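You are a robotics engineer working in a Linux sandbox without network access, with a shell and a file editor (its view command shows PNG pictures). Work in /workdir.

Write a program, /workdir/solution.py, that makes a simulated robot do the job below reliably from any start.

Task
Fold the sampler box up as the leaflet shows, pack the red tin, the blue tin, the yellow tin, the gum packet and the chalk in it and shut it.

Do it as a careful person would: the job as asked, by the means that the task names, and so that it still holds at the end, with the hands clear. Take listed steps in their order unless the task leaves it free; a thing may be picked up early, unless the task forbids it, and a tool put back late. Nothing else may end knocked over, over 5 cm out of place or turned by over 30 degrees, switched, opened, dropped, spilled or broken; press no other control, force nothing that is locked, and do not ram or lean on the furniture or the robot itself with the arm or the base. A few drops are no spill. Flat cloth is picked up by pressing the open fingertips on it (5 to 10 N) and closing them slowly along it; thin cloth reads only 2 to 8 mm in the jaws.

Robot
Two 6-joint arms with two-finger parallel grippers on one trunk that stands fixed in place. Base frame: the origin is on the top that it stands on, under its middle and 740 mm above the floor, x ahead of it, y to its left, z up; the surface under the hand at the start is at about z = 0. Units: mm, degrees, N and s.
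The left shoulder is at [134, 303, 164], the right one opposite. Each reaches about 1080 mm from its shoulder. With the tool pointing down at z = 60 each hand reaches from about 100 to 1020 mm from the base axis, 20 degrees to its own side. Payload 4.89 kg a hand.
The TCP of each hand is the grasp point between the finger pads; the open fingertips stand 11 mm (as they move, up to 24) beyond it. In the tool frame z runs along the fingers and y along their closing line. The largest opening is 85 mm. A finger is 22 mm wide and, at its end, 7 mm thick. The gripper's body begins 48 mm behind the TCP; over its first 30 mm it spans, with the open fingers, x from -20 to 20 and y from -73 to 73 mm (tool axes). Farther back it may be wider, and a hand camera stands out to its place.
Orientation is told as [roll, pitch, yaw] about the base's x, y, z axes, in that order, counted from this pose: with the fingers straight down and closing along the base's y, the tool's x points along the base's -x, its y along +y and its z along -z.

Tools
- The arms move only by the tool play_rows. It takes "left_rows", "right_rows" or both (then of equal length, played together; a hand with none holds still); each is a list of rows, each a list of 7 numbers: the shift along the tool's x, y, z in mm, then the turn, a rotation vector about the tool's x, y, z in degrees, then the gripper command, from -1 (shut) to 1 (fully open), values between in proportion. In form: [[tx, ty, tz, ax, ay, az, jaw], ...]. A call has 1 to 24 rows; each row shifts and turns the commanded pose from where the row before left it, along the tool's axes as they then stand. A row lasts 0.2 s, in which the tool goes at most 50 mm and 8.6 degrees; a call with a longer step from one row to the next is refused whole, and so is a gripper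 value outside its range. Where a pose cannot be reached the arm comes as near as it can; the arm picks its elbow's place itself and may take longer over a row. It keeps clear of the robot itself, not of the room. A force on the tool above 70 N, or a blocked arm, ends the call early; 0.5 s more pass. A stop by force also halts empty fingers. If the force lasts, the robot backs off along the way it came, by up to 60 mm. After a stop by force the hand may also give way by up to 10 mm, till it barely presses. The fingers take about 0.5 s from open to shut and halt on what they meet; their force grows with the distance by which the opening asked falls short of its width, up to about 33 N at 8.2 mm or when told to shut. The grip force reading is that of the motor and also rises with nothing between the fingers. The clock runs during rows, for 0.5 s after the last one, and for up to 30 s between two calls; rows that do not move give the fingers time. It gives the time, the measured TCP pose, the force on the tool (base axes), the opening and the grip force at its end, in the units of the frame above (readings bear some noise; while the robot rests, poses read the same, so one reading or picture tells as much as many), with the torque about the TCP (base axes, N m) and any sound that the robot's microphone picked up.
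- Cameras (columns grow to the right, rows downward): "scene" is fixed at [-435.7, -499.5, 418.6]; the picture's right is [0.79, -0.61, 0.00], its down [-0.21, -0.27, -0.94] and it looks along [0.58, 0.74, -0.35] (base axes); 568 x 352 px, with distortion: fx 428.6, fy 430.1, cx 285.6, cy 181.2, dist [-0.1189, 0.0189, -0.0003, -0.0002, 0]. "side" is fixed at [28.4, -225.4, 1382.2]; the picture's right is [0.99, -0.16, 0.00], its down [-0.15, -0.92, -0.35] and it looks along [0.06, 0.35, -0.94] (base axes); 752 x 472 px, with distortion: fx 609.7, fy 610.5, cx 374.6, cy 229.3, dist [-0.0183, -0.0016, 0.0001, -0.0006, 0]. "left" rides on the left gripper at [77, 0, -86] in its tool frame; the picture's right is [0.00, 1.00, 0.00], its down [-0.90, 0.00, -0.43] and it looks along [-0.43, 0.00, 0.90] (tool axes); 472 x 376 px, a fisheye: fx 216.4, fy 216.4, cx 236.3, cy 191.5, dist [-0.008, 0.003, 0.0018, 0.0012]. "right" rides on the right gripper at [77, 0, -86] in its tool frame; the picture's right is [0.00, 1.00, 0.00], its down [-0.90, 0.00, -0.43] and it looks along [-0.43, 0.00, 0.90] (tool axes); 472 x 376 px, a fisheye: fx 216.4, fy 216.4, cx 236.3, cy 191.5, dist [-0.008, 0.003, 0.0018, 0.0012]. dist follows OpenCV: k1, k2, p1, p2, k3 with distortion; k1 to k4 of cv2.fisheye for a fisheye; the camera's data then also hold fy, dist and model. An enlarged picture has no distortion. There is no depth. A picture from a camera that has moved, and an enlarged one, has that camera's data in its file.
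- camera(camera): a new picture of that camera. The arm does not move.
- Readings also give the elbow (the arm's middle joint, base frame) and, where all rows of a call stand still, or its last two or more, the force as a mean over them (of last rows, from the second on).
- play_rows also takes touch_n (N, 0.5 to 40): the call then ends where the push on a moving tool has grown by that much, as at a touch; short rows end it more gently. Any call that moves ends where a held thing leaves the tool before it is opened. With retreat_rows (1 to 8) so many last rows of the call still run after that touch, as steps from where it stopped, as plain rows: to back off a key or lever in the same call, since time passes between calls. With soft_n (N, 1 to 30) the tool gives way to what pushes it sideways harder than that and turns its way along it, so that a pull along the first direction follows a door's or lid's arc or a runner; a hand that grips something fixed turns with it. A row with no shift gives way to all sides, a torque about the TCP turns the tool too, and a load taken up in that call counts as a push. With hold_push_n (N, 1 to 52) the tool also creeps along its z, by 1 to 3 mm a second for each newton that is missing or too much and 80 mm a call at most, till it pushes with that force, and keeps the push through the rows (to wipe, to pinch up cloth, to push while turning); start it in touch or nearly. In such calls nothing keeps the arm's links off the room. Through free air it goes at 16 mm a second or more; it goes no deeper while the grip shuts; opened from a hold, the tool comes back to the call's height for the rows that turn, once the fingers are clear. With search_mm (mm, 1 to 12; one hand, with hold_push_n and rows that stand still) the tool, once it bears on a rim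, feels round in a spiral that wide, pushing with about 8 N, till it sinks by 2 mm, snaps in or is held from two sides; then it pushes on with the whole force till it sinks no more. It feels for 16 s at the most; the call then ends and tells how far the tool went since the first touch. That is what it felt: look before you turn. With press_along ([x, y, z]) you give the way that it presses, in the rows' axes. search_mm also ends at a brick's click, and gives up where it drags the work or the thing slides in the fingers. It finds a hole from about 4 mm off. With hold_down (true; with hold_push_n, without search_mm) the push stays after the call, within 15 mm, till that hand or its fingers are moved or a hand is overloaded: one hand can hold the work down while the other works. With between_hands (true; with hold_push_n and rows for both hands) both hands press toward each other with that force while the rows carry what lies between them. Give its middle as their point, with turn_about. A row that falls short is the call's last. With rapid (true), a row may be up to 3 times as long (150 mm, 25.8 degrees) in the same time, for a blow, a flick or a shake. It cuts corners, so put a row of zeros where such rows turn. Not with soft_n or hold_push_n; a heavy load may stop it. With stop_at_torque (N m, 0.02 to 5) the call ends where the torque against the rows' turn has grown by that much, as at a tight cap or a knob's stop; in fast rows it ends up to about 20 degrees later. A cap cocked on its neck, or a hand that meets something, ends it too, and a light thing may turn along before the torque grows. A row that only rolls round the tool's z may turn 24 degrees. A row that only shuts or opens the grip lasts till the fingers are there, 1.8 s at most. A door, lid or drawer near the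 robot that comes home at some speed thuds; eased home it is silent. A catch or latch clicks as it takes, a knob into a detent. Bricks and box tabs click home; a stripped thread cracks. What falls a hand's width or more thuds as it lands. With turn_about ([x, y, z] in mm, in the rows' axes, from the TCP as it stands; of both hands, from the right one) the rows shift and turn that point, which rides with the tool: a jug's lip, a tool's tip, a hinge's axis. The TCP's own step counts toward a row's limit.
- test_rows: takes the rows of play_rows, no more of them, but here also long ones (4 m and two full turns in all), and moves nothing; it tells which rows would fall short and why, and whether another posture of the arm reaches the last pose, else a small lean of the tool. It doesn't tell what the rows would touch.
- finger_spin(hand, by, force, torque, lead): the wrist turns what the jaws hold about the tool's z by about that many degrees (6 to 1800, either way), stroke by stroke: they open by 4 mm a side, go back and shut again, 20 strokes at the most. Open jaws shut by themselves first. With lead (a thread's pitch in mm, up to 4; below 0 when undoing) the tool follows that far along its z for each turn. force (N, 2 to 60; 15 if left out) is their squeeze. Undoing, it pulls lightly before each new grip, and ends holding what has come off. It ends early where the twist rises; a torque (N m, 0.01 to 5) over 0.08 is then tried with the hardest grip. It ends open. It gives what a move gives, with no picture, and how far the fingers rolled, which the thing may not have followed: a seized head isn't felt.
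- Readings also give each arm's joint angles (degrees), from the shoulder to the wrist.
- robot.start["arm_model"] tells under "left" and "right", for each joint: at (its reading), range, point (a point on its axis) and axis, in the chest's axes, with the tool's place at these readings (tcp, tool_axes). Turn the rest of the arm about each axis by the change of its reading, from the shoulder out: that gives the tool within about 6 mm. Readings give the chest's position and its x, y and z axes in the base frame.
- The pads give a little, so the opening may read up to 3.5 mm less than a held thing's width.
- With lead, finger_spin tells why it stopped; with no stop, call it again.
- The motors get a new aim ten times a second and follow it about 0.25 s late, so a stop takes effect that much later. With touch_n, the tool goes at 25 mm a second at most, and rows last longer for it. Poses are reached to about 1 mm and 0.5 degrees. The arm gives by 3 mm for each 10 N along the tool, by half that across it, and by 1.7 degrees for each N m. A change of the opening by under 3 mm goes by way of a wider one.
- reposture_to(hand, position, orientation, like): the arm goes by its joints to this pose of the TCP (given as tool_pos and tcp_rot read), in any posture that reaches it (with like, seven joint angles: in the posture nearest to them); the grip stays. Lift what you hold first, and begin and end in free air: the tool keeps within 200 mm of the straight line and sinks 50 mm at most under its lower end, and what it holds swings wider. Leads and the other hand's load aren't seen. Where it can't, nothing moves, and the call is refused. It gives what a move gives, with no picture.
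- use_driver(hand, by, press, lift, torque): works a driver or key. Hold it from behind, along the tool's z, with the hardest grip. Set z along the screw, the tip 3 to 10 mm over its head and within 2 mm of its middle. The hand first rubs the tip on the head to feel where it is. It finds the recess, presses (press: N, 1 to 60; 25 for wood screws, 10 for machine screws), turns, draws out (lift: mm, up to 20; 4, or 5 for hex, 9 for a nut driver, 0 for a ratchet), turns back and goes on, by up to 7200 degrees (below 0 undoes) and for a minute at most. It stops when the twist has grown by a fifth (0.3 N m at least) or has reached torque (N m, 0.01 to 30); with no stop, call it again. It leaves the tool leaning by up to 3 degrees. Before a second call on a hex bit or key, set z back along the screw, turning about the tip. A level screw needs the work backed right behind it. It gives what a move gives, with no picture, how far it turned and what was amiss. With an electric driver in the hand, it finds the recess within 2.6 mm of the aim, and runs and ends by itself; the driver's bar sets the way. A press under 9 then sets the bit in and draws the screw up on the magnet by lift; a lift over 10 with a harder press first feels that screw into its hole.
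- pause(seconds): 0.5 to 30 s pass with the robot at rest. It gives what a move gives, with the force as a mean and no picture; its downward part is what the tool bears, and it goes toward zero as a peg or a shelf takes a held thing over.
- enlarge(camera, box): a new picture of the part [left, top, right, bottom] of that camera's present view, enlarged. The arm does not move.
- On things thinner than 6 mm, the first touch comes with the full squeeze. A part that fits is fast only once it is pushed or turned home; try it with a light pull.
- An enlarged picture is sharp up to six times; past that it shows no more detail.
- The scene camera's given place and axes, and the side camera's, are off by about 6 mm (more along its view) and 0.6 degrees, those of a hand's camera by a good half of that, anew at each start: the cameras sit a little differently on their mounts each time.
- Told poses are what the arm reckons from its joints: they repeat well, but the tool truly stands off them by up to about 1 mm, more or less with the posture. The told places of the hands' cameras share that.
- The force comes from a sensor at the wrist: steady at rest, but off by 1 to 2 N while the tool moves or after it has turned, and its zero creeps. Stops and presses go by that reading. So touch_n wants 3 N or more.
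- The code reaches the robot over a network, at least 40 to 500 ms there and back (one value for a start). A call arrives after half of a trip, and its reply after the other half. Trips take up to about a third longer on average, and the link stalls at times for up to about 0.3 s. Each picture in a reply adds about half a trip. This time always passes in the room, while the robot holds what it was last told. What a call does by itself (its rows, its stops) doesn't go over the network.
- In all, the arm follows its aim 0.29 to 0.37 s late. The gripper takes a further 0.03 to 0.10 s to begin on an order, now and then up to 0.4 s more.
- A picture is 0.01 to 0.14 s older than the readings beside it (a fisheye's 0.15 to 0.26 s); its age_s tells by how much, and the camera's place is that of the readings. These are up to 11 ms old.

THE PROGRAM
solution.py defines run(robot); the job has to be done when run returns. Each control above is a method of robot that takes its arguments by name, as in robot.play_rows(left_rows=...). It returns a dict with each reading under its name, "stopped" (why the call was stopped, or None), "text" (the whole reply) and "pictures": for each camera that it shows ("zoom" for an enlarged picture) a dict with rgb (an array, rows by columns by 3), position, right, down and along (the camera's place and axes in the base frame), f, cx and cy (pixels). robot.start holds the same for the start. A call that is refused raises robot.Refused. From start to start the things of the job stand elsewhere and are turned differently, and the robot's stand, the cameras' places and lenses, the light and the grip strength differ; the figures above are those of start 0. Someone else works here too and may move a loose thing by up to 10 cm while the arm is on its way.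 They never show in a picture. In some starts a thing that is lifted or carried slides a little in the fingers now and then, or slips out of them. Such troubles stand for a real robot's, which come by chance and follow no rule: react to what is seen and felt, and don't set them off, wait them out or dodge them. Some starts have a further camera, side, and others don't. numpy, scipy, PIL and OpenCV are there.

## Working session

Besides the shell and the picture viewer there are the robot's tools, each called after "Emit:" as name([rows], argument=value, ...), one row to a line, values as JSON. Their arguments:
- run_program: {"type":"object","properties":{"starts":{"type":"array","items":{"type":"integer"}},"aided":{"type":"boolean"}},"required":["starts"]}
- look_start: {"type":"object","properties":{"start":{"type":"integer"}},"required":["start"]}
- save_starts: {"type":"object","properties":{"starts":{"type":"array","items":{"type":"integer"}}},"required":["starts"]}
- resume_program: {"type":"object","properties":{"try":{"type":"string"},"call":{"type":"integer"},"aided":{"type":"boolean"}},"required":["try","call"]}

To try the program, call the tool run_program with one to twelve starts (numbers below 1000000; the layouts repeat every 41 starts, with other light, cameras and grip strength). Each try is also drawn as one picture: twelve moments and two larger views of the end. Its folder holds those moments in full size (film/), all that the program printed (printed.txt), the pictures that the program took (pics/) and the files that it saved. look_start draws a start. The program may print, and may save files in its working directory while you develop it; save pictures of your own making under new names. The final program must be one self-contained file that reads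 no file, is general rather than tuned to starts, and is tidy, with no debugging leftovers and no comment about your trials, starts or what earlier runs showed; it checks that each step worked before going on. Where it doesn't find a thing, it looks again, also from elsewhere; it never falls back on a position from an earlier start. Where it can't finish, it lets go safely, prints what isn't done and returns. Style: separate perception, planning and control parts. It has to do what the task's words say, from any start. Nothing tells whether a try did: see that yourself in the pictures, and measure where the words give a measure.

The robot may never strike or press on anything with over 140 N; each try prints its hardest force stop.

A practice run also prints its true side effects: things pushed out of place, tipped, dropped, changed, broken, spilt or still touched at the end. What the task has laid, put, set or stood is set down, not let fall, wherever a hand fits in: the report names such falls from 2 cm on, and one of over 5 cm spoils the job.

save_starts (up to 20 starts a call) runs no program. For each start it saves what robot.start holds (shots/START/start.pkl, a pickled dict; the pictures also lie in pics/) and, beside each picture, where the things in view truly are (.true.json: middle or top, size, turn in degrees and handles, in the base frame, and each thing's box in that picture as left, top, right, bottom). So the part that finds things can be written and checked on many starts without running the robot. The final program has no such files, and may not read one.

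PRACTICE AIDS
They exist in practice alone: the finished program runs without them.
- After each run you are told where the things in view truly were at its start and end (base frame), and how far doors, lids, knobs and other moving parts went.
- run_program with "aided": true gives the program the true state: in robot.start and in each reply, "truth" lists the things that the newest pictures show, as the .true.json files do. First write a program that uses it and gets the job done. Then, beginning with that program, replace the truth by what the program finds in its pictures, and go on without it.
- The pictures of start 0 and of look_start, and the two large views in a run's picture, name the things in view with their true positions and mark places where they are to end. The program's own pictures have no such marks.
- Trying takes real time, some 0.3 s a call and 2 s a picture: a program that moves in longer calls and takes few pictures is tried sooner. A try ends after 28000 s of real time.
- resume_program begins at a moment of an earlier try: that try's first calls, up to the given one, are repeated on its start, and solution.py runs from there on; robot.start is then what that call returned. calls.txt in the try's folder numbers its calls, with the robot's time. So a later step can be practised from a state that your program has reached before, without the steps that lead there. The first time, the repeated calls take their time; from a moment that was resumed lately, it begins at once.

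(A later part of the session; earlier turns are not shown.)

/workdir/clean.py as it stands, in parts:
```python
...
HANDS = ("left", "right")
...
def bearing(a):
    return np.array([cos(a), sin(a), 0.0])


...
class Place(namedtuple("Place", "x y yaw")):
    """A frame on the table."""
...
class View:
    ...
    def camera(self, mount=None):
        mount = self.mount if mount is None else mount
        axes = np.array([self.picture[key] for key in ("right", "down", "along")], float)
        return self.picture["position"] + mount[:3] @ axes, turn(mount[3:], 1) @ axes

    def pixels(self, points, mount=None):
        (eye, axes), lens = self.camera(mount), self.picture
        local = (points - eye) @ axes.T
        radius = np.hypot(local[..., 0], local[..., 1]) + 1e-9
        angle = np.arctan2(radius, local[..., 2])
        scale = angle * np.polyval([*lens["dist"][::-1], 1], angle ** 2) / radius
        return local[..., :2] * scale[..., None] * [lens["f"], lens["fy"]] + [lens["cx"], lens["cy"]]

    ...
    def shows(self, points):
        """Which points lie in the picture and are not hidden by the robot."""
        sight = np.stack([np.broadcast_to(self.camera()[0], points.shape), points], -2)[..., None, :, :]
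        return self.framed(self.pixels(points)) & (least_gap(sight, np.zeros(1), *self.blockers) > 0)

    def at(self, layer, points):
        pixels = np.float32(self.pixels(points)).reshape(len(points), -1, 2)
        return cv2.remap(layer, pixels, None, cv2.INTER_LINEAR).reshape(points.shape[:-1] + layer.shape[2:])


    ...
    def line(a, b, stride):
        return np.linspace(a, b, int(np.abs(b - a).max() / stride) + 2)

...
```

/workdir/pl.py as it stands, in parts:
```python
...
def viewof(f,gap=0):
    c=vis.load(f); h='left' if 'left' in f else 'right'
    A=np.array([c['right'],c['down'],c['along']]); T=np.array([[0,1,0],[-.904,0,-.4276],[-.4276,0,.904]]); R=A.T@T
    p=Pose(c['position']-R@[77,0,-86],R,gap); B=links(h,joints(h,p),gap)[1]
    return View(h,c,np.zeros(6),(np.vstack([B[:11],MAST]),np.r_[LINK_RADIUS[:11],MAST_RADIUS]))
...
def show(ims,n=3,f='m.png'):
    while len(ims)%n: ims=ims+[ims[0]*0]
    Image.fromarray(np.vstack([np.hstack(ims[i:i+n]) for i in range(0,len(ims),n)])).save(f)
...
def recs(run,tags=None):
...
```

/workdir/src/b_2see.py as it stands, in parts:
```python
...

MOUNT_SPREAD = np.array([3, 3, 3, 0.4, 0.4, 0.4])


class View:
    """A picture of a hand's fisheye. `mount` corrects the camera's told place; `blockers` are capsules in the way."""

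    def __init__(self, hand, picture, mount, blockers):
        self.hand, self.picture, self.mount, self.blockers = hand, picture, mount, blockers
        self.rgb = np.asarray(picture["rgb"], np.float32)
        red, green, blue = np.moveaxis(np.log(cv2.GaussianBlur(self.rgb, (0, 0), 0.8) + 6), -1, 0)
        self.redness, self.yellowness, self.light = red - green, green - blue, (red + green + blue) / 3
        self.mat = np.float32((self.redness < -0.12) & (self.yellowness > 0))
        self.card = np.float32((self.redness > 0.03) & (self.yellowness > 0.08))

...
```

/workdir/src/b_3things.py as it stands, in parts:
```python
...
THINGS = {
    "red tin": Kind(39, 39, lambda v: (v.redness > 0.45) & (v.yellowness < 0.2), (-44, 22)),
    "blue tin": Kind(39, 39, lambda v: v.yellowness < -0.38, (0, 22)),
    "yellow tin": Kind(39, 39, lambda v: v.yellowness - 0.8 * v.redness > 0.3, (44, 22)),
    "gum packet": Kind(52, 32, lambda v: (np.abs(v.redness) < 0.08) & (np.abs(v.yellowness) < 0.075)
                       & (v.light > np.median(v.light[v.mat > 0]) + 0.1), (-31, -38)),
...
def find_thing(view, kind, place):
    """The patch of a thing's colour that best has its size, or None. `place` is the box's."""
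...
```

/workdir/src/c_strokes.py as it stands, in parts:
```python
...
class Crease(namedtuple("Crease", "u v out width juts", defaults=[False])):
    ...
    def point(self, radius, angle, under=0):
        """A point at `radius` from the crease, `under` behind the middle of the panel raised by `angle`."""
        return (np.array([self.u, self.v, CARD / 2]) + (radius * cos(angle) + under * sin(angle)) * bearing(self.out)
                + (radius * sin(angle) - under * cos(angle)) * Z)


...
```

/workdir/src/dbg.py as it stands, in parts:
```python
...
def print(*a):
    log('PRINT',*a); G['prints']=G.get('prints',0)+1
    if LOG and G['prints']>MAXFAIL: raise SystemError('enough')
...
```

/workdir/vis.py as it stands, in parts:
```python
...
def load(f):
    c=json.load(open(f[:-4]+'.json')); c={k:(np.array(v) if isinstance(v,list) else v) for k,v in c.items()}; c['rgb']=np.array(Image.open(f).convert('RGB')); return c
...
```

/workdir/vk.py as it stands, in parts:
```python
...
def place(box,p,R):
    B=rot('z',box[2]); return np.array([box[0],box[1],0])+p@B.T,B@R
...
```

```bash
cd /workdir && cat src/e_job.py; cat ev2.py ev.py pl.py L.sh
```

```text
# ----------------------------------------------------------------------------
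# The job
# ----------------------------------------------------------------------------

TRIES = 4
# Card springs back: for each kind of crease, how far it is bent, where it then rests, and the rests that will do.
Fold = namedtuple("Fold", "bent rest least most")
FOLDS = {"side": Fold(148, 82, 72, 100), "ear": Fold(152, 86, 70, 115), "wing": Fold(105, 52, 44, 100),
         "flap": Fold(171, 97, 93, 115)}
ROLLED = {"front": 89.5, "top": 91, "inner": 88.5, ("side", 1): 89, ("side", -1): 89, ("ear", 1, 1): 90, ("ear", -1, 1): 90}
RAISED = {"back": 46, "lid": 17}
TUCKED = {"back": 90, "lid": 58, ("wing", 1): 88, ("wing", -1): 88, ("ear", 1, -1): 90, ("ear", -1, -1): 90}
SHUT = {"lid": 89, "flap": 93}
CLOSING_PLACE = Place(105, 205, -8)


class Job:
    """The steps of the leaflet. Each is looked at once it is done, and tried again if it has not worked."""

    def __init__(self, robot):
        self.arms = Arms(robot)
        self.eyes = Eyes(self.arms)
        self.box = self.edge = None
        self.things = {}
        self.busy = []

    # Looking

    def believe(self, place=None, angles=()):
        self.box = Box(place or self.box.place, {**self.box.angles, **dict(angles)})
        tall = [name for name, ring in corners(self.box.angles).items() if ring[:, 2].max() > 60]
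        self.arms.hurdles = self.box.place.point(skeleton(self.box.angles, tall)) if tall else None

    def survey(self, ranges=()):
        self.let_go()
        self.arms.bring(**STANDBY)
        self.believe(*relocate(self.box, self.eyes.look(), self.edge, dict(ranges)))

    def glance(self):
        """Just before the hands go down: the box must still be where it was."""
        if bare_share(self.box, self.eyes.look()) > 0.1:
            raise Trouble("the box has been moved")

    def find_blank(self):
        """Find the blank, and use its known outline to measure how the cameras sit on the hands."""
        self.arms.bring(**STANDBY)
        views = self.eyes.look()
        self.edge = table_edge(views)
        between_hands = (STANDBY["left"].p + STANDBY["right"].p) / 2
        box = search_place(Box(Place(*between_hands[:2], 0), {}), views, self.edge, 200, 60)
        box = fit_outline(box, views, reaches=(18, 10))[0]
        for hand in HANDS:
            for pose in viewpoints(hand, box.place.point([0, 0, 0])):
                self.arms.bring(**{**ASIDE, hand: pose})
                views += self.eyes.look([hand])
        self.box, marks = fit_outline(box, views, reaches=(12, 6, 3, 2), calibrate=True)
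        if marks < 200:
            raise Trouble("the blank is not to be seen")
        self.eyes.mounts = {view.hand: view.mount for view in views}

    def look_for(self, names):
        """Look from one place after another, first where they were last seen, until these things are found."""
        missing = list(names)
        known = [self.things[name].foot for name in names if name in self.things]
        for pose in lookouts(known, self.box.place):
            self.arms.bring(right=pose)
            view, = self.eyes.look(["right"])
            for name in list(missing):
                sighting = find_thing(view, THINGS[name], self.box.place)
                if sighting:
                    self.things[name] = sighting
                    missing.remove(name)
            if not missing:
                return
        raise Trouble("not found: " + ", ".join(missing))

    def feet(self):
        """Where the things stand that are not packed."""
        return [sighting.foot for sighting in self.things.values()]

    # What the steps share

    def until(self, done, act, check):
        """Act and check until a thing is done."""
        for _ in range(TRIES):
            if done():
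                return
            try:
                act()
            except Trouble as trouble:
                print("Trying again:", trouble)
            check()
        if not done():
            raise Trouble("it has not worked in several tries")

    def let_go(self):
        """Take the hands off the box and up, the last one to touch it first."""
        while self.busy:
            hand, gap = self.busy.pop()
            if gap:
                self.arms.jaws(hand, gap)
            self.arms.shift(hand, 12 * Z, 4)
            self.arms.shift(hand, max(HOVER + 25 - self.arms.aim[hand].p[2], 15) * Z, 20)

    def set_to_work(self, hand, strokes, holds, newtons):
        """Hold the box down with the other hand and bring this one to the start of a stroke, which is given."""
        arms, place, holder = self.arms, self.box.place, OTHER[hand]
        holds = clear_of_walls(self.box, holder, holds)
        _, i, j = roomiest(place, hand, strokes, holds)
        stroke, (above, touch) = ([place.pose(pose) for pose in poses] for poses in (strokes[i], holds[j]))
        arms.bring(**{holder: above, hand: stroke[0]})
        self.glance()
        self.busy += [(holder, 0), (hand, 0)]
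        arms.approach(holder, shifted(touch, 6 * Z))
        if not arms.press(holder, -Z, newtons, 35):
            raise Trouble("the holding hand met nothing")
        return stroke

    # Moving the box

    def move_box(self, goal, slack=9):
        self.until(lambda: self.box.place.offset(goal) < slack, lambda: self.carry(goal), self.survey)

    def carry(self, goal):
        """Slide the box by a wall that stands."""
        arms = self.arms
        route = [self.box.place] + box_route(self.box, goal, self.feet())
        ways = [[shifted(route[0].pose(grip), 55 * Z)] + [place.pose(grip) for place in route]
                for grip in (front_grips() if self.box.angles.get("inner", 0) > 80 else side_grips())]
        way = best_alone(ways)
        arms.bring(left=ASIDE["left"], right=way[0])
        self.glance()
        self.busy.append(("right", way[0].gap))
        arms.approach("right", way[1])
        arms.jaws("right", 0)
        if not 1 < arms.measured("right").gap < 13:
            raise Trouble("the wall is not in the jaws")
        arms.follow("right", [pose._replace(gap=0) for pose in way[2:]], 12, 4)
        self.believe(goal)

    def drag(self, goal):
        """Slide the flat blank under two fingertips."""
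        arms, place = self.arms, self.box.place
        by = 1.35 * np.array([goal.x - place.x, goal.y - place.y, 0])
        ways = [[shifted(touch, HOVER * Z), shifted(touch, 6 * Z), shifted(touch, by)]
                for touch in map(place.pose, dragging_touches())]
        above, near, _ = best_alone(ways)
        arms.bring(left=ASIDE["left"], right=above)
        self.glance()
        self.busy.append(("right", 0))
        arms.approach("right", near)
        arms.press("right", -Z, 14, 20)
        arms.shift("right", by, 8)
        self.believe(goal)

    # Folding

    def fold(self, name, act):
        fold = FOLDS[name if name in FOLDS else name[0]]

        def bend():
            act(fold.bent)
            self.believe(angles={name: fold.rest})

        self.until(lambda: fold.least <= self.box.angles.get(name, 0) <= fold.most, bend,
                   lambda: self.survey({name: range(0, 121, 4)}))

    def lift_panel(self, hand, crease, stroke, flat):
        """Go a lifting stroke. A flat panel's edge is first felt for, and the stroke shifted to it."""
        arms, out = self.arms, self.box.place.along(bearing(crease.out))
        arms.approach(hand, shifted(stroke[1], 7 * Z))
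        arms.follow(hand, [stroke[1]], 4)
        if flat:
            if not crease.juts:
                arms.press(hand, -Z, 2, 2)
            arms.shift(hand, -7 * out, 4)
            if not arms.press(hand, -out, 15, 13):
                raise Trouble("the panel's edge was not felt")
            stroke = [shifted(pose, arms.aim[hand].p - stroke[2].p) for pose in stroke]
        arms.follow(hand, stroke[2:], 5, guard=35)
        return stroke

    def fold_over(self, hand, name, crease, bent, tilts, points):
        """Bend a panel over a crease that lies on the table, and keep it there till it takes a set."""
        start = max(self.box.angles.get(name, 0), 0)
        strokes = lifting_strokes(crease, start * (start > 6), bent, tilts)
        stroke = self.lift_panel(hand, crease, self.set_to_work(hand, strokes, holds_at(points), 42), start <= 6)
        self.arms.wait(5)
        self.arms.follow(hand, stroke[:len(stroke) // 2:-2], 12)
        self.arms.shift(hand, 8 * self.box.place.along(bearing(crease.out)))

    def fold_side(self, side, bent):
        if side > 0:
            def goal():
                return place_for_first_side(self.box.place, self.edge, self.feet())
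            self.until(lambda: self.box.place.offset(goal()) < 12, lambda: self.drag(goal()), self.survey)
        else:
            self.move_box(Place(max(10, self.edge + 70), 180, -8))
        points = [(-side * u, v) for u in (15, 30) for v in (-30, -12)]
        self.fold_over("right" if side > 0 else "left", ("side", side), SIDES[side], bent, (0, 15 * side), points)

    def turn_front_out(self):
        self.move_box(Place(max(10, self.edge + 98), 188, -96))

    def fold_ear(self, side, end, bent):
        self.turn_front_out()
        hand = "right" if end > 0 else "left"
        strokes = ear_strokes(side, end, self.box.angles.get(("ear", side, end), 0), bent)
        stroke = self.set_to_work(hand, strokes, holds_at([(-15 * side, -15 * end)], (0, 15, 30)), 20)
        self.arms.approach(hand, stroke[1])
        self.arms.follow(hand, stroke[2:], 10)
        self.arms.wait(5)
        self.arms.follow(hand, stroke[:9:-1], 14)

    def fold_sides_and_ears(self):
        for side in (1, -1):
            self.fold(("side", side), lambda bent: self.fold_side(side, bent))
        for side, end in ((1, 1), (-1, 1), (-1, -1), (1, -1)):
            self.fold(("ear", side, end), lambda bent: self.fold_ear(side, end, bent))

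    def roll_front(self):
        """Raise the front wall, roll the inner wall over the ears, and press till its tabs click home."""
        arms = self.arms
        self.turn_front_out()
        place, arms.sounds = self.box.place, ""
        holds = holds_at([(0, -10), (0, -30), (30, -20)], (15, 22, 30))
        start = self.box.angles.get("front", 0)
        self.lift_panel("right", FRONT, self.set_to_work("right", [front_stroke(start * (start > 3))], holds, 42), start <= 3)
        self.busy = [("left", 0)]
        self.let_go()
        self.busy = [("right", 40)]
        arms.bring(left=STANDBY["left"])
        arms.follow("right", [place.pose(pose) for pose in straddling_stroke()], 4, guard=35)
        arms.shift("right", -18 * Z, 1.5)
        arms.wait(2)
        self.let_go()
        self.believe(angles=ROLLED)
        self.busy = [("right", 40)]
        arms.jaws("right", 0)
        if arms.measured("right").gap > 2:
            arms.follow("right", [place.pose(straddling_stroke()[-1])], guard=6)
            raise Trouble("the inner wall has not caught")
        arms.approach("right", place.pose(tip_at([0, 76, 62], tool_axes(180))))
        self.busy = [("right", 0)]
        arms.press("right", -Z, 30, 26)

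    def lock_front(self):
        self.until(lambda: "click" in self.arms.sounds and self.box.angles.get("inner", 0) > 80, self.roll_front, self.survey)

    def turn_lid_out(self):
        self.move_box(Place(self.edge + 203, 205, -92), 7)

    def fold_wing(self, side, bent):
        self.turn_lid_out()
        points = [(side * u, v) for v in (-188, -175) for u in (10, -20)]
        self.fold_over("left", ("wing", side), WINGS[side], bent, (0, -20, 20, -35, 35), points)

    def fold_flap(self, bent):
        self.turn_lid_out()
        self.fold_over("left", "flap", FLAP, bent, (0,), [(0, -173)])

    def raise_lid(self):
        self.turn_lid_out()
        stroke = self.set_to_work("left", raising_strokes(), raising_holds(), 20)
        self.arms.follow("left", stroke[1:3], 25)
        self.arms.follow("left", stroke[3:], 10)
        self.arms.wait(15)
        self.arms.follow("left", stroke[:10:-1], 20)
        self.arms.shift("left", self.box.place.along([0, -40, 40]))
        self.believe(angles=RAISED)

    def survey_lid(self):
        self.survey({"back": range(34, 59, 4), "lid": range(5, 30, 4)})

    def crease_lid(self):
        for side in (1, -1):
            self.fold(("wing", side), lambda bent: self.fold_wing(side, bent))
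        self.fold("flap", self.fold_flap)
        self.until(lambda: self.box.angles.get("back", 0) > 33, self.raise_lid, self.survey_lid)

    # Packing

    def put_in(self, name):
        arms, kind = self.arms, THINGS[name]
        for _ in range(TRIES):
            sighting = self.things[name]
            above, take, over, put = best_alone(packing_strokes(kind, sighting, self.box.place))
            arms.bring(left=ASIDE["left"], right=above._replace(gap=kind.width + 20))
            self.things[name] = find_thing(*self.eyes.look(["right"]), kind, self.box.place) or sighting
            if self.things[name] is sighting:
                raise Trouble(f"the {name} is no longer there")
            if np.linalg.norm(self.things[name].foot - sighting.foot) < 2.5:
                break
        self.busy.append(("right", kind.width + 8))
        arms.approach("right", take._replace(gap=kind.width + 20))
        arms.jaws("right", 0)
        for poses in ([above], [over, shifted(put, 45 * Z)], []):
            if abs(arms.measured("right").gap - kind.width) > 4:
                raise Trouble(f"the {name} is not in the jaws")
            arms.follow("right", [pose._replace(gap=0) for pose in poses], 25)
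        arms.follow("right", [put._replace(gap=0)], 5, guard=6)
        self.things[name] = Sighting(self.box.place.point([*kind.slot, CARD]), self.box.place.yaw)

    def pack(self, name):
        def packed():
            return np.linalg.norm(self.box.place.local(self.things[name].foot)[:2] - THINGS[name].slot) < 9

        def check():
            self.let_go()
            self.look_for([name])

        self.until(packed, lambda: self.put_in(name), check)
        del self.things[name]

    # Shutting

    def tuck(self):
        """Both hands press the wings in and take the lid down by them, till they are inside the side walls."""
        arms = self.arms
        self.move_box(CLOSING_PLACE)
        self.survey_lid()
        (place, angles), strokes = self.box, {}
        for hand, side in MIRROR.items():
            ways = tucking_strokes(side, angles["back"], angles["lid"], angles["wing", side])
            strokes[hand] = [place.pose(pose) for pose in ways[roomiest(place, hand, ways)[1]]]
        arms.bring(**{hand: shifted(stroke[0], 70 * Z) for hand, stroke in strokes.items()})
        self.glance()
        self.busy += [(hand, 0) for hand in HANDS]
        for hand, stroke in strokes.items():
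            arms.approach(hand, stroke[0])
        try:
            arms.together({hand: stroke[1:] for hand, stroke in strokes.items()}, 5, guard=20)
            self.believe(angles=TUCKED)
        finally:
            arms.together({hand: [shifted(arms.aim[hand], place.along([25 * side, 0, 5]))]
                           for hand, side in MIRROR.items()}, 8)

    def press_lid(self):
        arms, place = self.arms, self.box.place
        stroke = best_alone([[place.pose(pose) for pose in way] for way in shutting_strokes(self.box.angles["lid"])])
        arms.bring(right=stroke[0])
        self.glance()
        self.busy.append(("right", 0))
        arms.approach("right", stroke[1])
        arms.follow("right", stroke[2:], 5, guard=12)
        arms.press("right", -Z, 14, 12)
        arms.wait(5)
        self.believe(angles=SHUT)

    def shut(self):
        self.until(lambda: self.box.angles["back"] > 80, self.tuck, lambda: self.survey({"lid": range(40, 91, 3)}))
        self.until(lambda: self.box.angles["lid"] > 86, self.press_lid, lambda: self.survey({"lid": range(50, 93, 2)}))

    def steps(self):
        return ([("find the blank", self.find_blank), ("find the things", lambda: self.look_for(THINGS)),
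                 ("fold up the sides and their ears", self.fold_sides_and_ears), ("lock the front wall", self.lock_front),
                 ("crease the lid", self.crease_lid)]
                + [("pack the " + name, lambda name=name: self.pack(name)) for name in THINGS]
                + [("shut the lid", self.shut)])


def run(robot):
    job = Job(robot)
    steps = job.steps()
    try:
        while steps:
            steps[0][1]()
            steps.pop(0)
        print("The box is folded, packed and shut.")
    except Trouble as trouble:
        print(f"Gave up: {trouble}. Not done:", "; ".join(what for what, _ in steps))
        try:
            job.let_go()
            job.arms.bring(**STANDBY)
        except Trouble as trouble:
            print("The hands could not be taken clear:", trouble)
exec(open('/workdir/pl.py').read())
import json
st=[]; miss=[]; N=0; err=[]
for n in range(40):
  for h in HANDS:
    f=glob.glob(f'shots/{n}/pics/*{h}.png')[0]; v=viewof(f,85); T=json.load(open(f[:-4]+'.true.json'))['things']
    m=v.mat>0; fin=np.s_[345:370,200:270]
    for k,kind in THINGS.items():
        C=[t for t in T if t['name'] in k]; ring=np.array([15*bearing(a)+9*Z for a in range(0,360,20)])
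        if 'tin' in k: C=[t for t in C if v.at(np.float32(kind.colour(v)),ring+t['centre']).mean()>.2]
        s=find_thing(v,kind,Place(0,200,0))
        if not C:
            if s: miss.append((n,h[0],k[:3],'FALSE',s.foot.round().tolist()))
            continue
        c=np.array(C[0]['centre']); d=c-v.camera()[0]
        if k=='gum packet' and v.shows(c): P=c+9*Z+ring*[.5,.5,0]; st.append([n,np.median(v.at(v.redness,P)),np.median(v.at(v.yellowness,P)),np.percentile(v.at(v.light,P),80)-np.median(v.light[m]),np.median(v.redness[m]),np.median(v.yellowness[m]),v.redness[fin].mean(),v.yellowness[fin].mean()])
        if s and np.hypot(*(s.foot-c)[:2])>15: miss.append((n,h[0],k[:3],'WRONG'))
        if np.hypot(*d[:2])>.8*-d[2] or not v.shows(c+2*ring).all(): continue
        N+=1
        if not s: miss.append((n,h[0],k[:3]))
print(N,miss); st=np.array(st); np.set_printoptions(precision=3); print(st.mean(0),st.std(0),st.min(0),st.max(0),sep='\n'); print(np.corrcoef(st[:,1:].T)[:2])
exec(open('/workdir/pl.py').read())
import sys
def sh(k): return k if isinstance(k,str) else k[0][0]+''.join('+-'[i<0] for i in k[1:])
def one(a):
    run,n=a; r=[r for r in recs(run,['survey']) if r['n']==n][0]; t=time.time()
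    try: b=relocate(r['prior'],r['V'](),r['edge'],r['ranges'])
    except Trouble as e: return f'{run} {n} {e}',9
    T=r['true']; e=np.array(b.place)-T.place; bad={sh(k):(round(b.angles.get(k,0)),round(T.angles.get(k,0))) for k in PANELS if abs(b.angles.get(k,0)-T.angles.get(k,0))>4}
    return f"{run} {n} {e} {bad} {time.time()-t:.0f}s".replace("'",''),max(np.abs(e).max(),3*bool(bad))
if __name__=='__main__':
    from multiprocessing import Pool
    A=[(run,r['n']) for a in sys.argv[1:] for run in [tuple(map(int,a.split('/')))] for r in recs(run,['survey'])]
    O=Pool(2).map(one,A,1); print(len(O),'surveys; median',np.median([o[1] for o in O]))
    for o in O:
        if o[1]>2: print(o[0])
import glob
src=''.join(open(f).read() for f in ['src/a_geom.py']+sorted(glob.glob('src/b_*.py'))+['src/c_plan.py','src/c_strokes.py','src/d_ctrl.py']); exec(src)
np.set_printoptions(suppress=True,precision=1,linewidth=200)
NAMES=['base','sh','up','el','fore','w1','w2','w3','kn','f1','f2','cam']
def why(place,hand,stroke,hold):
    W=place.pose(stack(stroke));H=place.pose(hold[-1]); a,A=leeway(hand,joints(hand,W),W.gap); b,B=leeway(OTHER[hand],joints(OTHER[hand],H),H.gap)
    w=min((round(float(least_gap(A[k,i:i+1],LINK_RADIUS[i:i+1],B[j:j+1],LINK_RADIUS[j:j+1]))),k,NAMES[i],NAMES[j]) for k in range(0,len(A),3) for i in range(12) for j in range(12))
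    return round(a.min()),round(b),w
import vis,time,pickle
from PIL import Image
def viewof(f,gap=0):
    c=vis.load(f); h='left' if 'left' in f else 'right'
    A=np.array([c['right'],c['down'],c['along']]); T=np.array([[0,1,0],[-.904,0,-.4276],[-.4276,0,.904]]); R=A.T@T
    p=Pose(c['position']-R@[77,0,-86],R,gap); B=links(h,joints(h,p),gap)[1]
    return View(h,c,np.zeros(6),(np.vstack([B[:11],MAST]),np.r_[LINK_RADIUS[:11],MAST_RADIUS]))
def draw(box,view,k=1.5,reach=2):
    im=cv2.resize(np.uint8(view.rgb),None,fx=k,fy=k,interpolation=cv2.INTER_CUBIC)
    p,a,s=seen_rim(box,view)
    for q in view.pixels(p[s]): cv2.circle(im,tuple(int(v) for v in np.round((q+.5)*k-.5)),0,(255,0,255),-1)
    for q in outline_marks(box,view,reach)[1]: cv2.circle(im,tuple(int(v) for v in np.round((q+.5)*k-.5)),1,(255,255,0),-1)
    return im
def show(ims,n=3,f='m.png'):
    while len(ims)%n: ims=ims+[ims[0]*0]
    Image.fromarray(np.vstack([np.hstack(ims[i:i+n]) for i in range(0,len(ims),n)])).save(f)
def fmt(box): return str(np.array(box.place).round(1))+' '+' '.join(f"{k if isinstance(k,str) else k[0][0]+''.join('+-'[i<0] for i in k[1:])}={v:.1f}" for k,v in box.angles.items())
def parts(hand,pose):
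    q=joints(hand,pose); body,r=links(hand,q,pose.gap)[1],LINK_RADIUS
    def w(I,J,B2=None,r2=None):
        B2=body if B2 is None else B2; r2=r if r2 is None else r2
        return min((round(float(least_gap(body[i:i+1],r[i:i+1],B2[j:j+1],r2[j:j+1]))),NAMES[i],NAMES[j] if B2 is body else j) for i in I for j in J)
    return dict(q=q.round(),self=w(range(3),range(5,12)),fore=w([4],range(8,12)),mast=w(range(2,12),range(3),MAST,MAST_RADIUS),table=round((body[...,2].min(-1)-r)[[5,6,7,11]].min()))
def pair(L,R):
    A=links('left',joints('left',L),L.gap)[1];B=links('right',joints('right',R),R.gap)[1]
    return min((round(float(least_gap(A[i:i+1],LINK_RADIUS[i:i+1],B[j:j+1],LINK_RADIUS[j:j+1]))),NAMES[i],NAMES[j]) for i in range(12) for j in range(12))
import os
def recs(run,tags=None):
    d=glob.glob(f'/workdir/runs/{run:03d}_*' if isinstance(run,int) else '/workdir/runs/%03d_start%d'%run)[0]
    F=sorted(glob.glob(d+'/pics/*.png'),key=lambda f:int(os.path.basename(f).split('_')[0])); F=dict(zip([int(l.split()[0]) for l in open(d+'/calls.txt') if ' camera' in l or ' enlarge' in l][::-1],F[::-1]))
    for r in pickle.load(open(d+'/rec.pkl','rb')):
        if tags and r['tag'] not in tags: continue
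        for k in('prior','true','est'):
            if r.get(k): r[k]=Box(Place(*r[k][0]),r[k][1])
        r['run']=run; r['V']=lambda r=r:[View(h,vis.load(F[n]),m,b) for h,n,m,b in r['views']]
        yield r
#!/bin/sh
# L.sh [n runs] [grep -v pattern]
for d in $(ls -d /workdir/runs/* | tail -${1:-1}); do echo "== $(basename $d)"; grep -v "${2:-^$}" $d/log.txt | cut -c1-170; done
```

View /workdir/start0/pics/000_side.png

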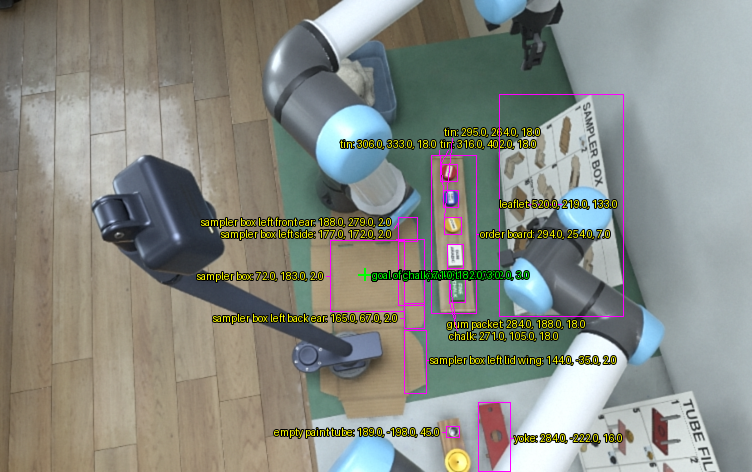

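```bash
cd /workdir && export OMP_NUM_THREADS=1 OPENBLAS_NUM_THREADS=1 && ls runs | tail -12 && cat > t.py <<'E'
exec(open('/workdir/pl.py').read())
np.set_printoptions(precision=3)
for d in sorted(glob.glob('runs/038*'))+sorted(glob.glob('runs/035*')):
  for h in HANDS:
    S=[]
    for f in sorted(glob.glob(d+f'/pics/*{h}.png')):
        v=viewof(f); m=v.mat>0; fin=np.s_[345:370,200:270]
        S.append([m.mean(),np.median(v.redness[m]),np.median(v.yellowness[m]),np.median(v.light[m]),v.redness[fin].mean(),v.yellowness[fin].mean(),v.light[fin].mean()])
    S=np.array(S); print(d[5:],h,len(S),S.mean(0),S.std(0),S[:,0].min().round(2))
E
python3 t.py
```

```text
030_start0
031_start0
032_start0
033_start1
034_start1
035_start1
036_start1
037_start1
038_start2
038_start28
038_start7
039_start28
038_start2 left 46 [ 0.116 -0.24   0.121  4.634  0.02   0.039  3.597] [0.053 0.004 0.004 0.092 0.013 0.02  0.13 ] 0.03
038_start2 right 48 [ 0.21  -0.187  0.149  4.72   0.071  0.06   3.612] [0.068 0.006 0.006 0.08  0.009 0.015 0.351] 0.09
038_start28 left 31 [ 0.151 -0.271  0.123  4.67  -0.03   0.002  3.473] [0.076 0.003 0.003 0.102 0.013 0.016 0.148] 0.03
038_start28 right 32 [ 0.269 -0.262  0.132  4.606 -0.011  0.031  3.504] [0.108 0.005 0.005 0.079 0.017 0.025 0.323] 0.1
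038_start7 left 37 [ 0.136 -0.293  0.101  4.445 -0.029 -0.006  3.484] [0.074 0.006 0.004 0.101 0.01  0.021 0.174] 0.02
038_start7 right 38 [ 0.255 -0.204  0.158  4.56   0.058  0.067  3.349] [0.078 0.004 0.003 0.073 0.014 0.023 0.263] 0.14
035_start1 left 48 [ 0.092 -0.239  0.125  4.534  0.019  0.042  3.45 ] [0.029 0.003 0.003 0.057 0.011 0.015 0.109] 0.06
035_start1 right 49 [ 0.19  -0.279  0.107  4.563 -0.015  0.013  3.322] [0.029 0.002 0.002 0.051 0.008 0.013 0.151] 0.13
```

```bash
cd /workdir && export OMP_NUM_THREADS=1 OPENBLAS_NUM_THREADS=1 && python3 - <<'E'
import re
p='src/b_2see.py'; s=open(p).read()
s=s.replace('''        self.redness, self.yellowness, self.light = red - green, green - blue, (red + green + blue) / 3
''','''        self.redness, self.yellowness = without_cast(red - green, green - blue)
        self.light = (red + green + blue) / 3
''')
s=s.replace('''MOUNT_SPREAD = np.array([3, 3, 3, 0.4, 0.4, 0.4])

''','''MOUNT_SPREAD = np.array([3, 3, 3, 0.4, 0.4, 0.4])
MAT_REDNESS, MAT_YELLOWNESS = -0.26, 0.125


def without_cast(redness, yellowness):
    """Take out a camera's colour cast, by the green of the mat."""
    green = (redness < 0) & (yellowness > 0) & (np.abs(yellowness - redness - MAT_YELLOWNESS + MAT_REDNESS) < 0.13)
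    if green.sum() < 1000:
        return redness, yellowness
    return redness - np.median(redness[green]) + MAT_REDNESS, yellowness - np.median(yellowness[green]) + MAT_YELLOWNESS

''')
open(p,'w').write(s)
E
python3 ev2.py
```

```text
149 [(0, 'l', 'red'), (0, 'l', 'blu'), (0, 'l', 'yel', 'WRONG'), (0, 'r', 'cha'), (2, 'l', 'yel', 'WRONG'), (2, 'r', 'red'), (3, 'r', 'red'), (3, 'r', 'blu'), (3, 'r', 'yel'), (5, 'r', 'yel'), (5, 'r', 'gum'), (6, 'l', 'red', 'WRONG'), (6, 'l', 'blu', 'WRONG'), (8, 'r', 'red', 'WRONG'), (9, 'r', 'cha'), (10, 'l', 'red'), (10, 'l', 'blu'), (10, 'l', 'yel'), (11, 'l', 'red'), (11, 'l', 'blu'), (12, 'l', 'yel', 'WRONG'), (12, 'l', 'gum', 'WRONG'), (12, 'r', 'red'), (12, 'r', 'blu'), (13, 'l', 'cha'), (13, 'r', 'red'), (13, 'r', 'blu'), (14, 'l', 'gum', 'WRONG'), (14, 'r', 'red'), (14, 'r', 'blu'), (14, 'r', 'yel'), (15, 'r', 'cha'), (16, 'l', 'blu', 'WRONG'), (16, 'r', 'blu', 'WRONG'), (20, 'r', 'cha'), (21, 'l', 'cha', 'WRONG'), (21, 'r', 'red'), (21, 'r', 'blu'), (22, 'r', 'cha'), (23, 'l', 'red'), (23, 'r', 'cha'), (24, 'l', 'yel', 'FALSE', [271.0, 464.0, 9.0]), (24, 'r', 'red'), (25, 'r', 'red', 'WRONG'), (25, 'r', 'cha'), (26, 'l', 'red', 'WRONG'), (27, 'r', 'cha'), (29, 'r', 'cha'), (31, 'r', 'cha'), (32, 'r', 'yel'), (33, 'r', 'red'), (33, 'r', 'blu'), (34, 'l', 'red'), (34, 'l', 'blu'), (35, 'l', 'yel', 'FALSE', [271.0, 275.0, 9.0]), (35, 'r', 'red'), (35, 'r', 'blu'), (35, 'r', 'yel'), (36, 'r', 'red'), (38, 'l', 'yel'), (38, 'l', 'gum', 'WRONG'), (38, 'l', 'cha'), (38, 'r', 'red')]
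[18.966 -0.003 -0.006  0.692 -0.26   0.125 -0.02   0.007]
[11.324  0.008  0.012  0.158  0.001  0.     0.014  0.024]
[ 0.    -0.02  -0.033  0.343 -0.263  0.123 -0.05  -0.058]
[39.     0.018  0.032  1.072 -0.258  0.127  0.016  0.046]
[[ 1.     0.127  0.024 -0.098 -0.018  0.07  -0.217]
 [ 0.127  1.    -0.46   0.355 -0.257  0.101  0.152]]
```

```bash
cd /workdir && export OMP_NUM_THREADS=1 OPENBLAS_NUM_THREADS=1 && cat > t.py <<'E'
exec(open('/workdir/pl.py').read())
ims=[]
COL={'red tin':(255,0,0),'blue tin':(0,0,255),'yellow tin':(255,255,0),'gum packet':(255,255,255),'chalk':(0,160,0)}
for n,h in ((0,'left'),(3,'right'),(9,'right'),(12,'left')):
    f=glob.glob(f'shots/{n}/pics/*{h}.png')[0]; v=viewof(f,85)
    im=np.uint8(v.rgb).copy(); m=im*0
    for k,kind in THINGS.items():
        m[kind.colour(v)]=COL[k]
        s=find_thing(v,kind,Place(0,200,0))
        if s: cv2.circle(im,tuple(int(x) for x in v.pixels(s.foot+18*Z)),14,COL[k],1)
    ims+=[im,m]
show(ims,4)
E
python3 t.py
```

```text
(no output)
```

View /workdir/m.png

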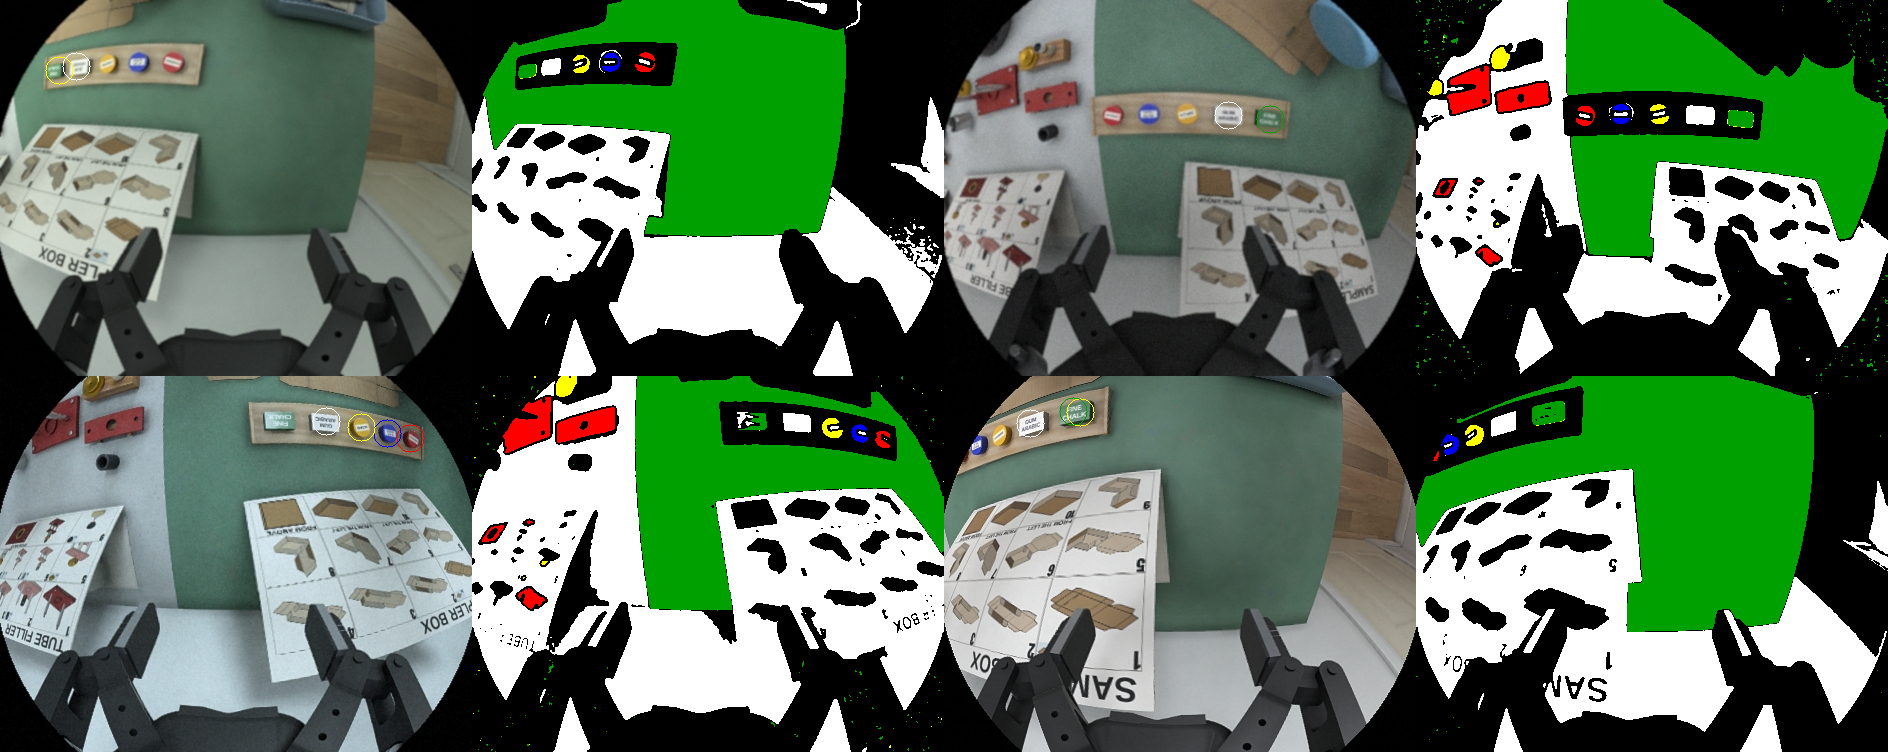

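```bash
cd /workdir && export OMP_NUM_THREADS=1 OPENBLAS_NUM_THREADS=1 && cat > t.py <<'E'
exec(open('/workdir/pl.py').read())
import json
im=np.zeros((700,900,3),np.uint8)
def plot(r,y,c):
    for a,b in zip(np.ravel(r),np.ravel(y)): cv2.circle(im,(int(350+a*350),int(380-b*300)),0,c,-1)
for n in range(40):
  for h in HANDS:
    f=glob.glob(f'shots/{n}/pics/*{h}.png')[0]; v=viewof(f,85); T=json.load(open(f[:-4]+'.true.json'))['things']
    for t in T:
        c=np.array(t['centre'])
        if t['name'] in('tin','chalk','gum packet') and v.shows(c) and np.hypot(*(c-v.camera()[0])[:2])<250:
            P=np.array([12*bearing(a)+9*Z for a in range(0,360,10)])+c
            plot(v.at(v.redness,P),v.at(v.yellowness,P),{'tin':(255,80,80),'chalk':(0,255,0),'gum packet':(255,255,255)}[t['name']])
            if t['name']=='tin':
                P=np.array([29*bearing(a)-9*Z for a in range(0,360,20)])+c; plot(v.at(v.redness,P),v.at(v.yellowness,P),(0,160,255))
    m=cv2.erode(v.mat,np.ones((25,25)))>0; plot(v.redness[m][::600],v.yellowness[m][::600],(255,0,255))
for r in recs((38,2),['survey']):
    for v in r['V']():
        P=r['true'].place.point(np.random.uniform(-70,70,(30,3))*[1,1,0]); P=P[v.shows(P)]
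        if len(P): plot(v.at(v.redness,P),v.at(v.yellowness,P),(255,255,0))
for a in np.arange(-1,1.6,.2):
    cv2.line(im,(int(350+a*350),375),(int(350+a*350),385),(200,200,200)); cv2.line(im,(345,int(380-a*300)),(355,int(380-a*300)),(200,200,200))
Image.fromarray(im).save('m.png')
E
python3 t.py
```

```text
Traceback (most recent call last):
  File "/workdir/t.py", line 10, in <module>
    c=np.array(t['centre'])
               ~^^^^^^^^^^
KeyError: 'centre'
```

View /workdir/m.png

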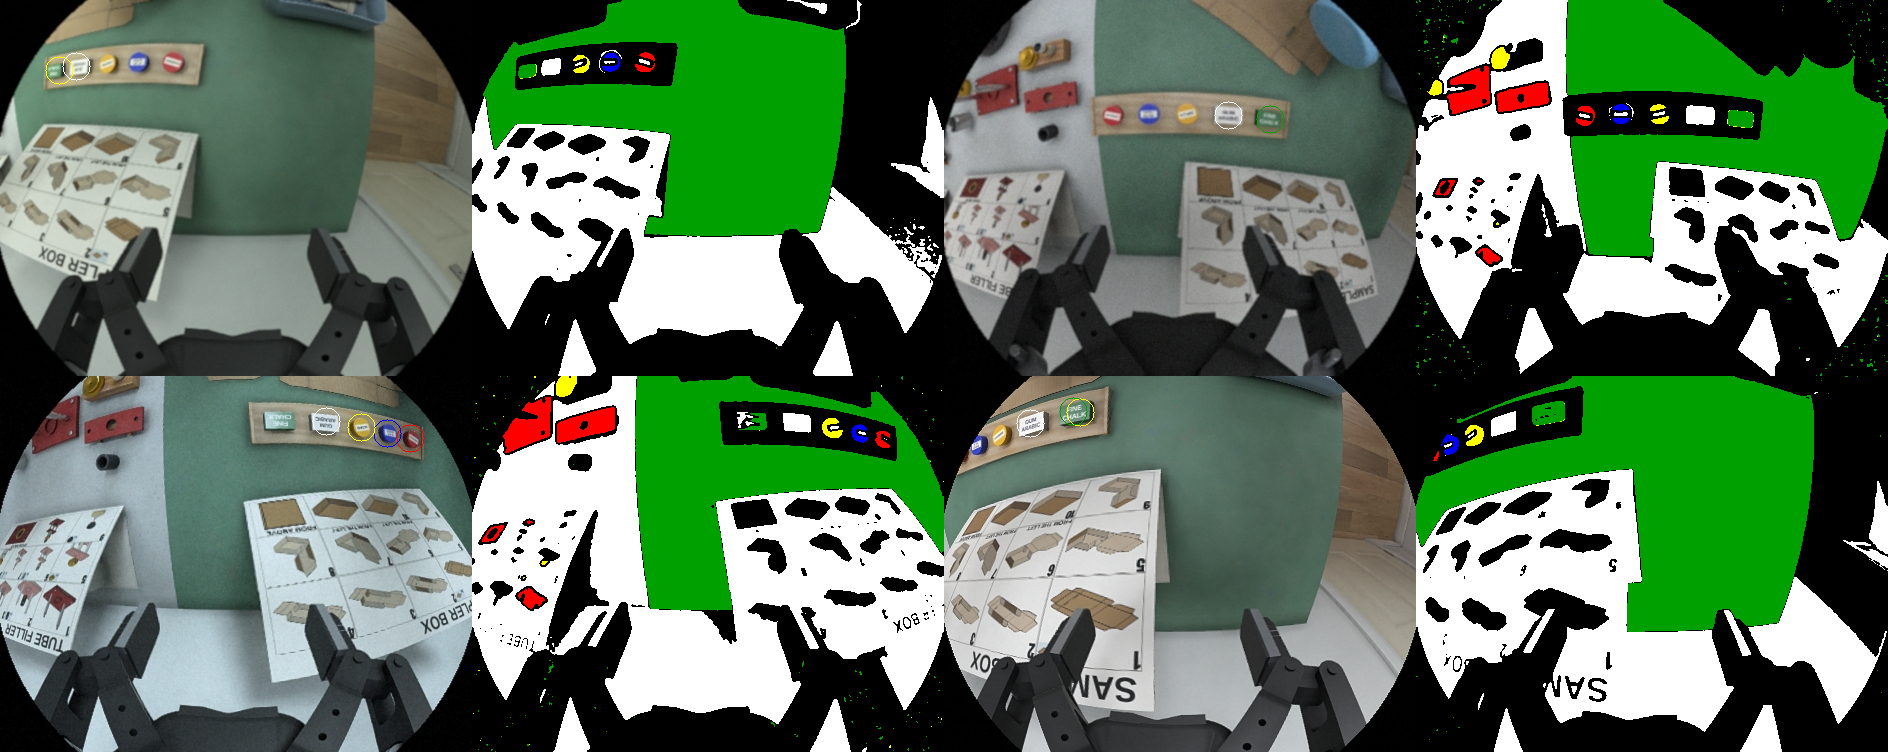

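```bash
cd /workdir && export OMP_NUM_THREADS=1 OPENBLAS_NUM_THREADS=1 && sed -i "s/c=np.array(t\['centre'\])/c=np.array(t.get('centre',[0,0,0]))/" t.py && python3 t.py && echo ok
```

```text
ok
```

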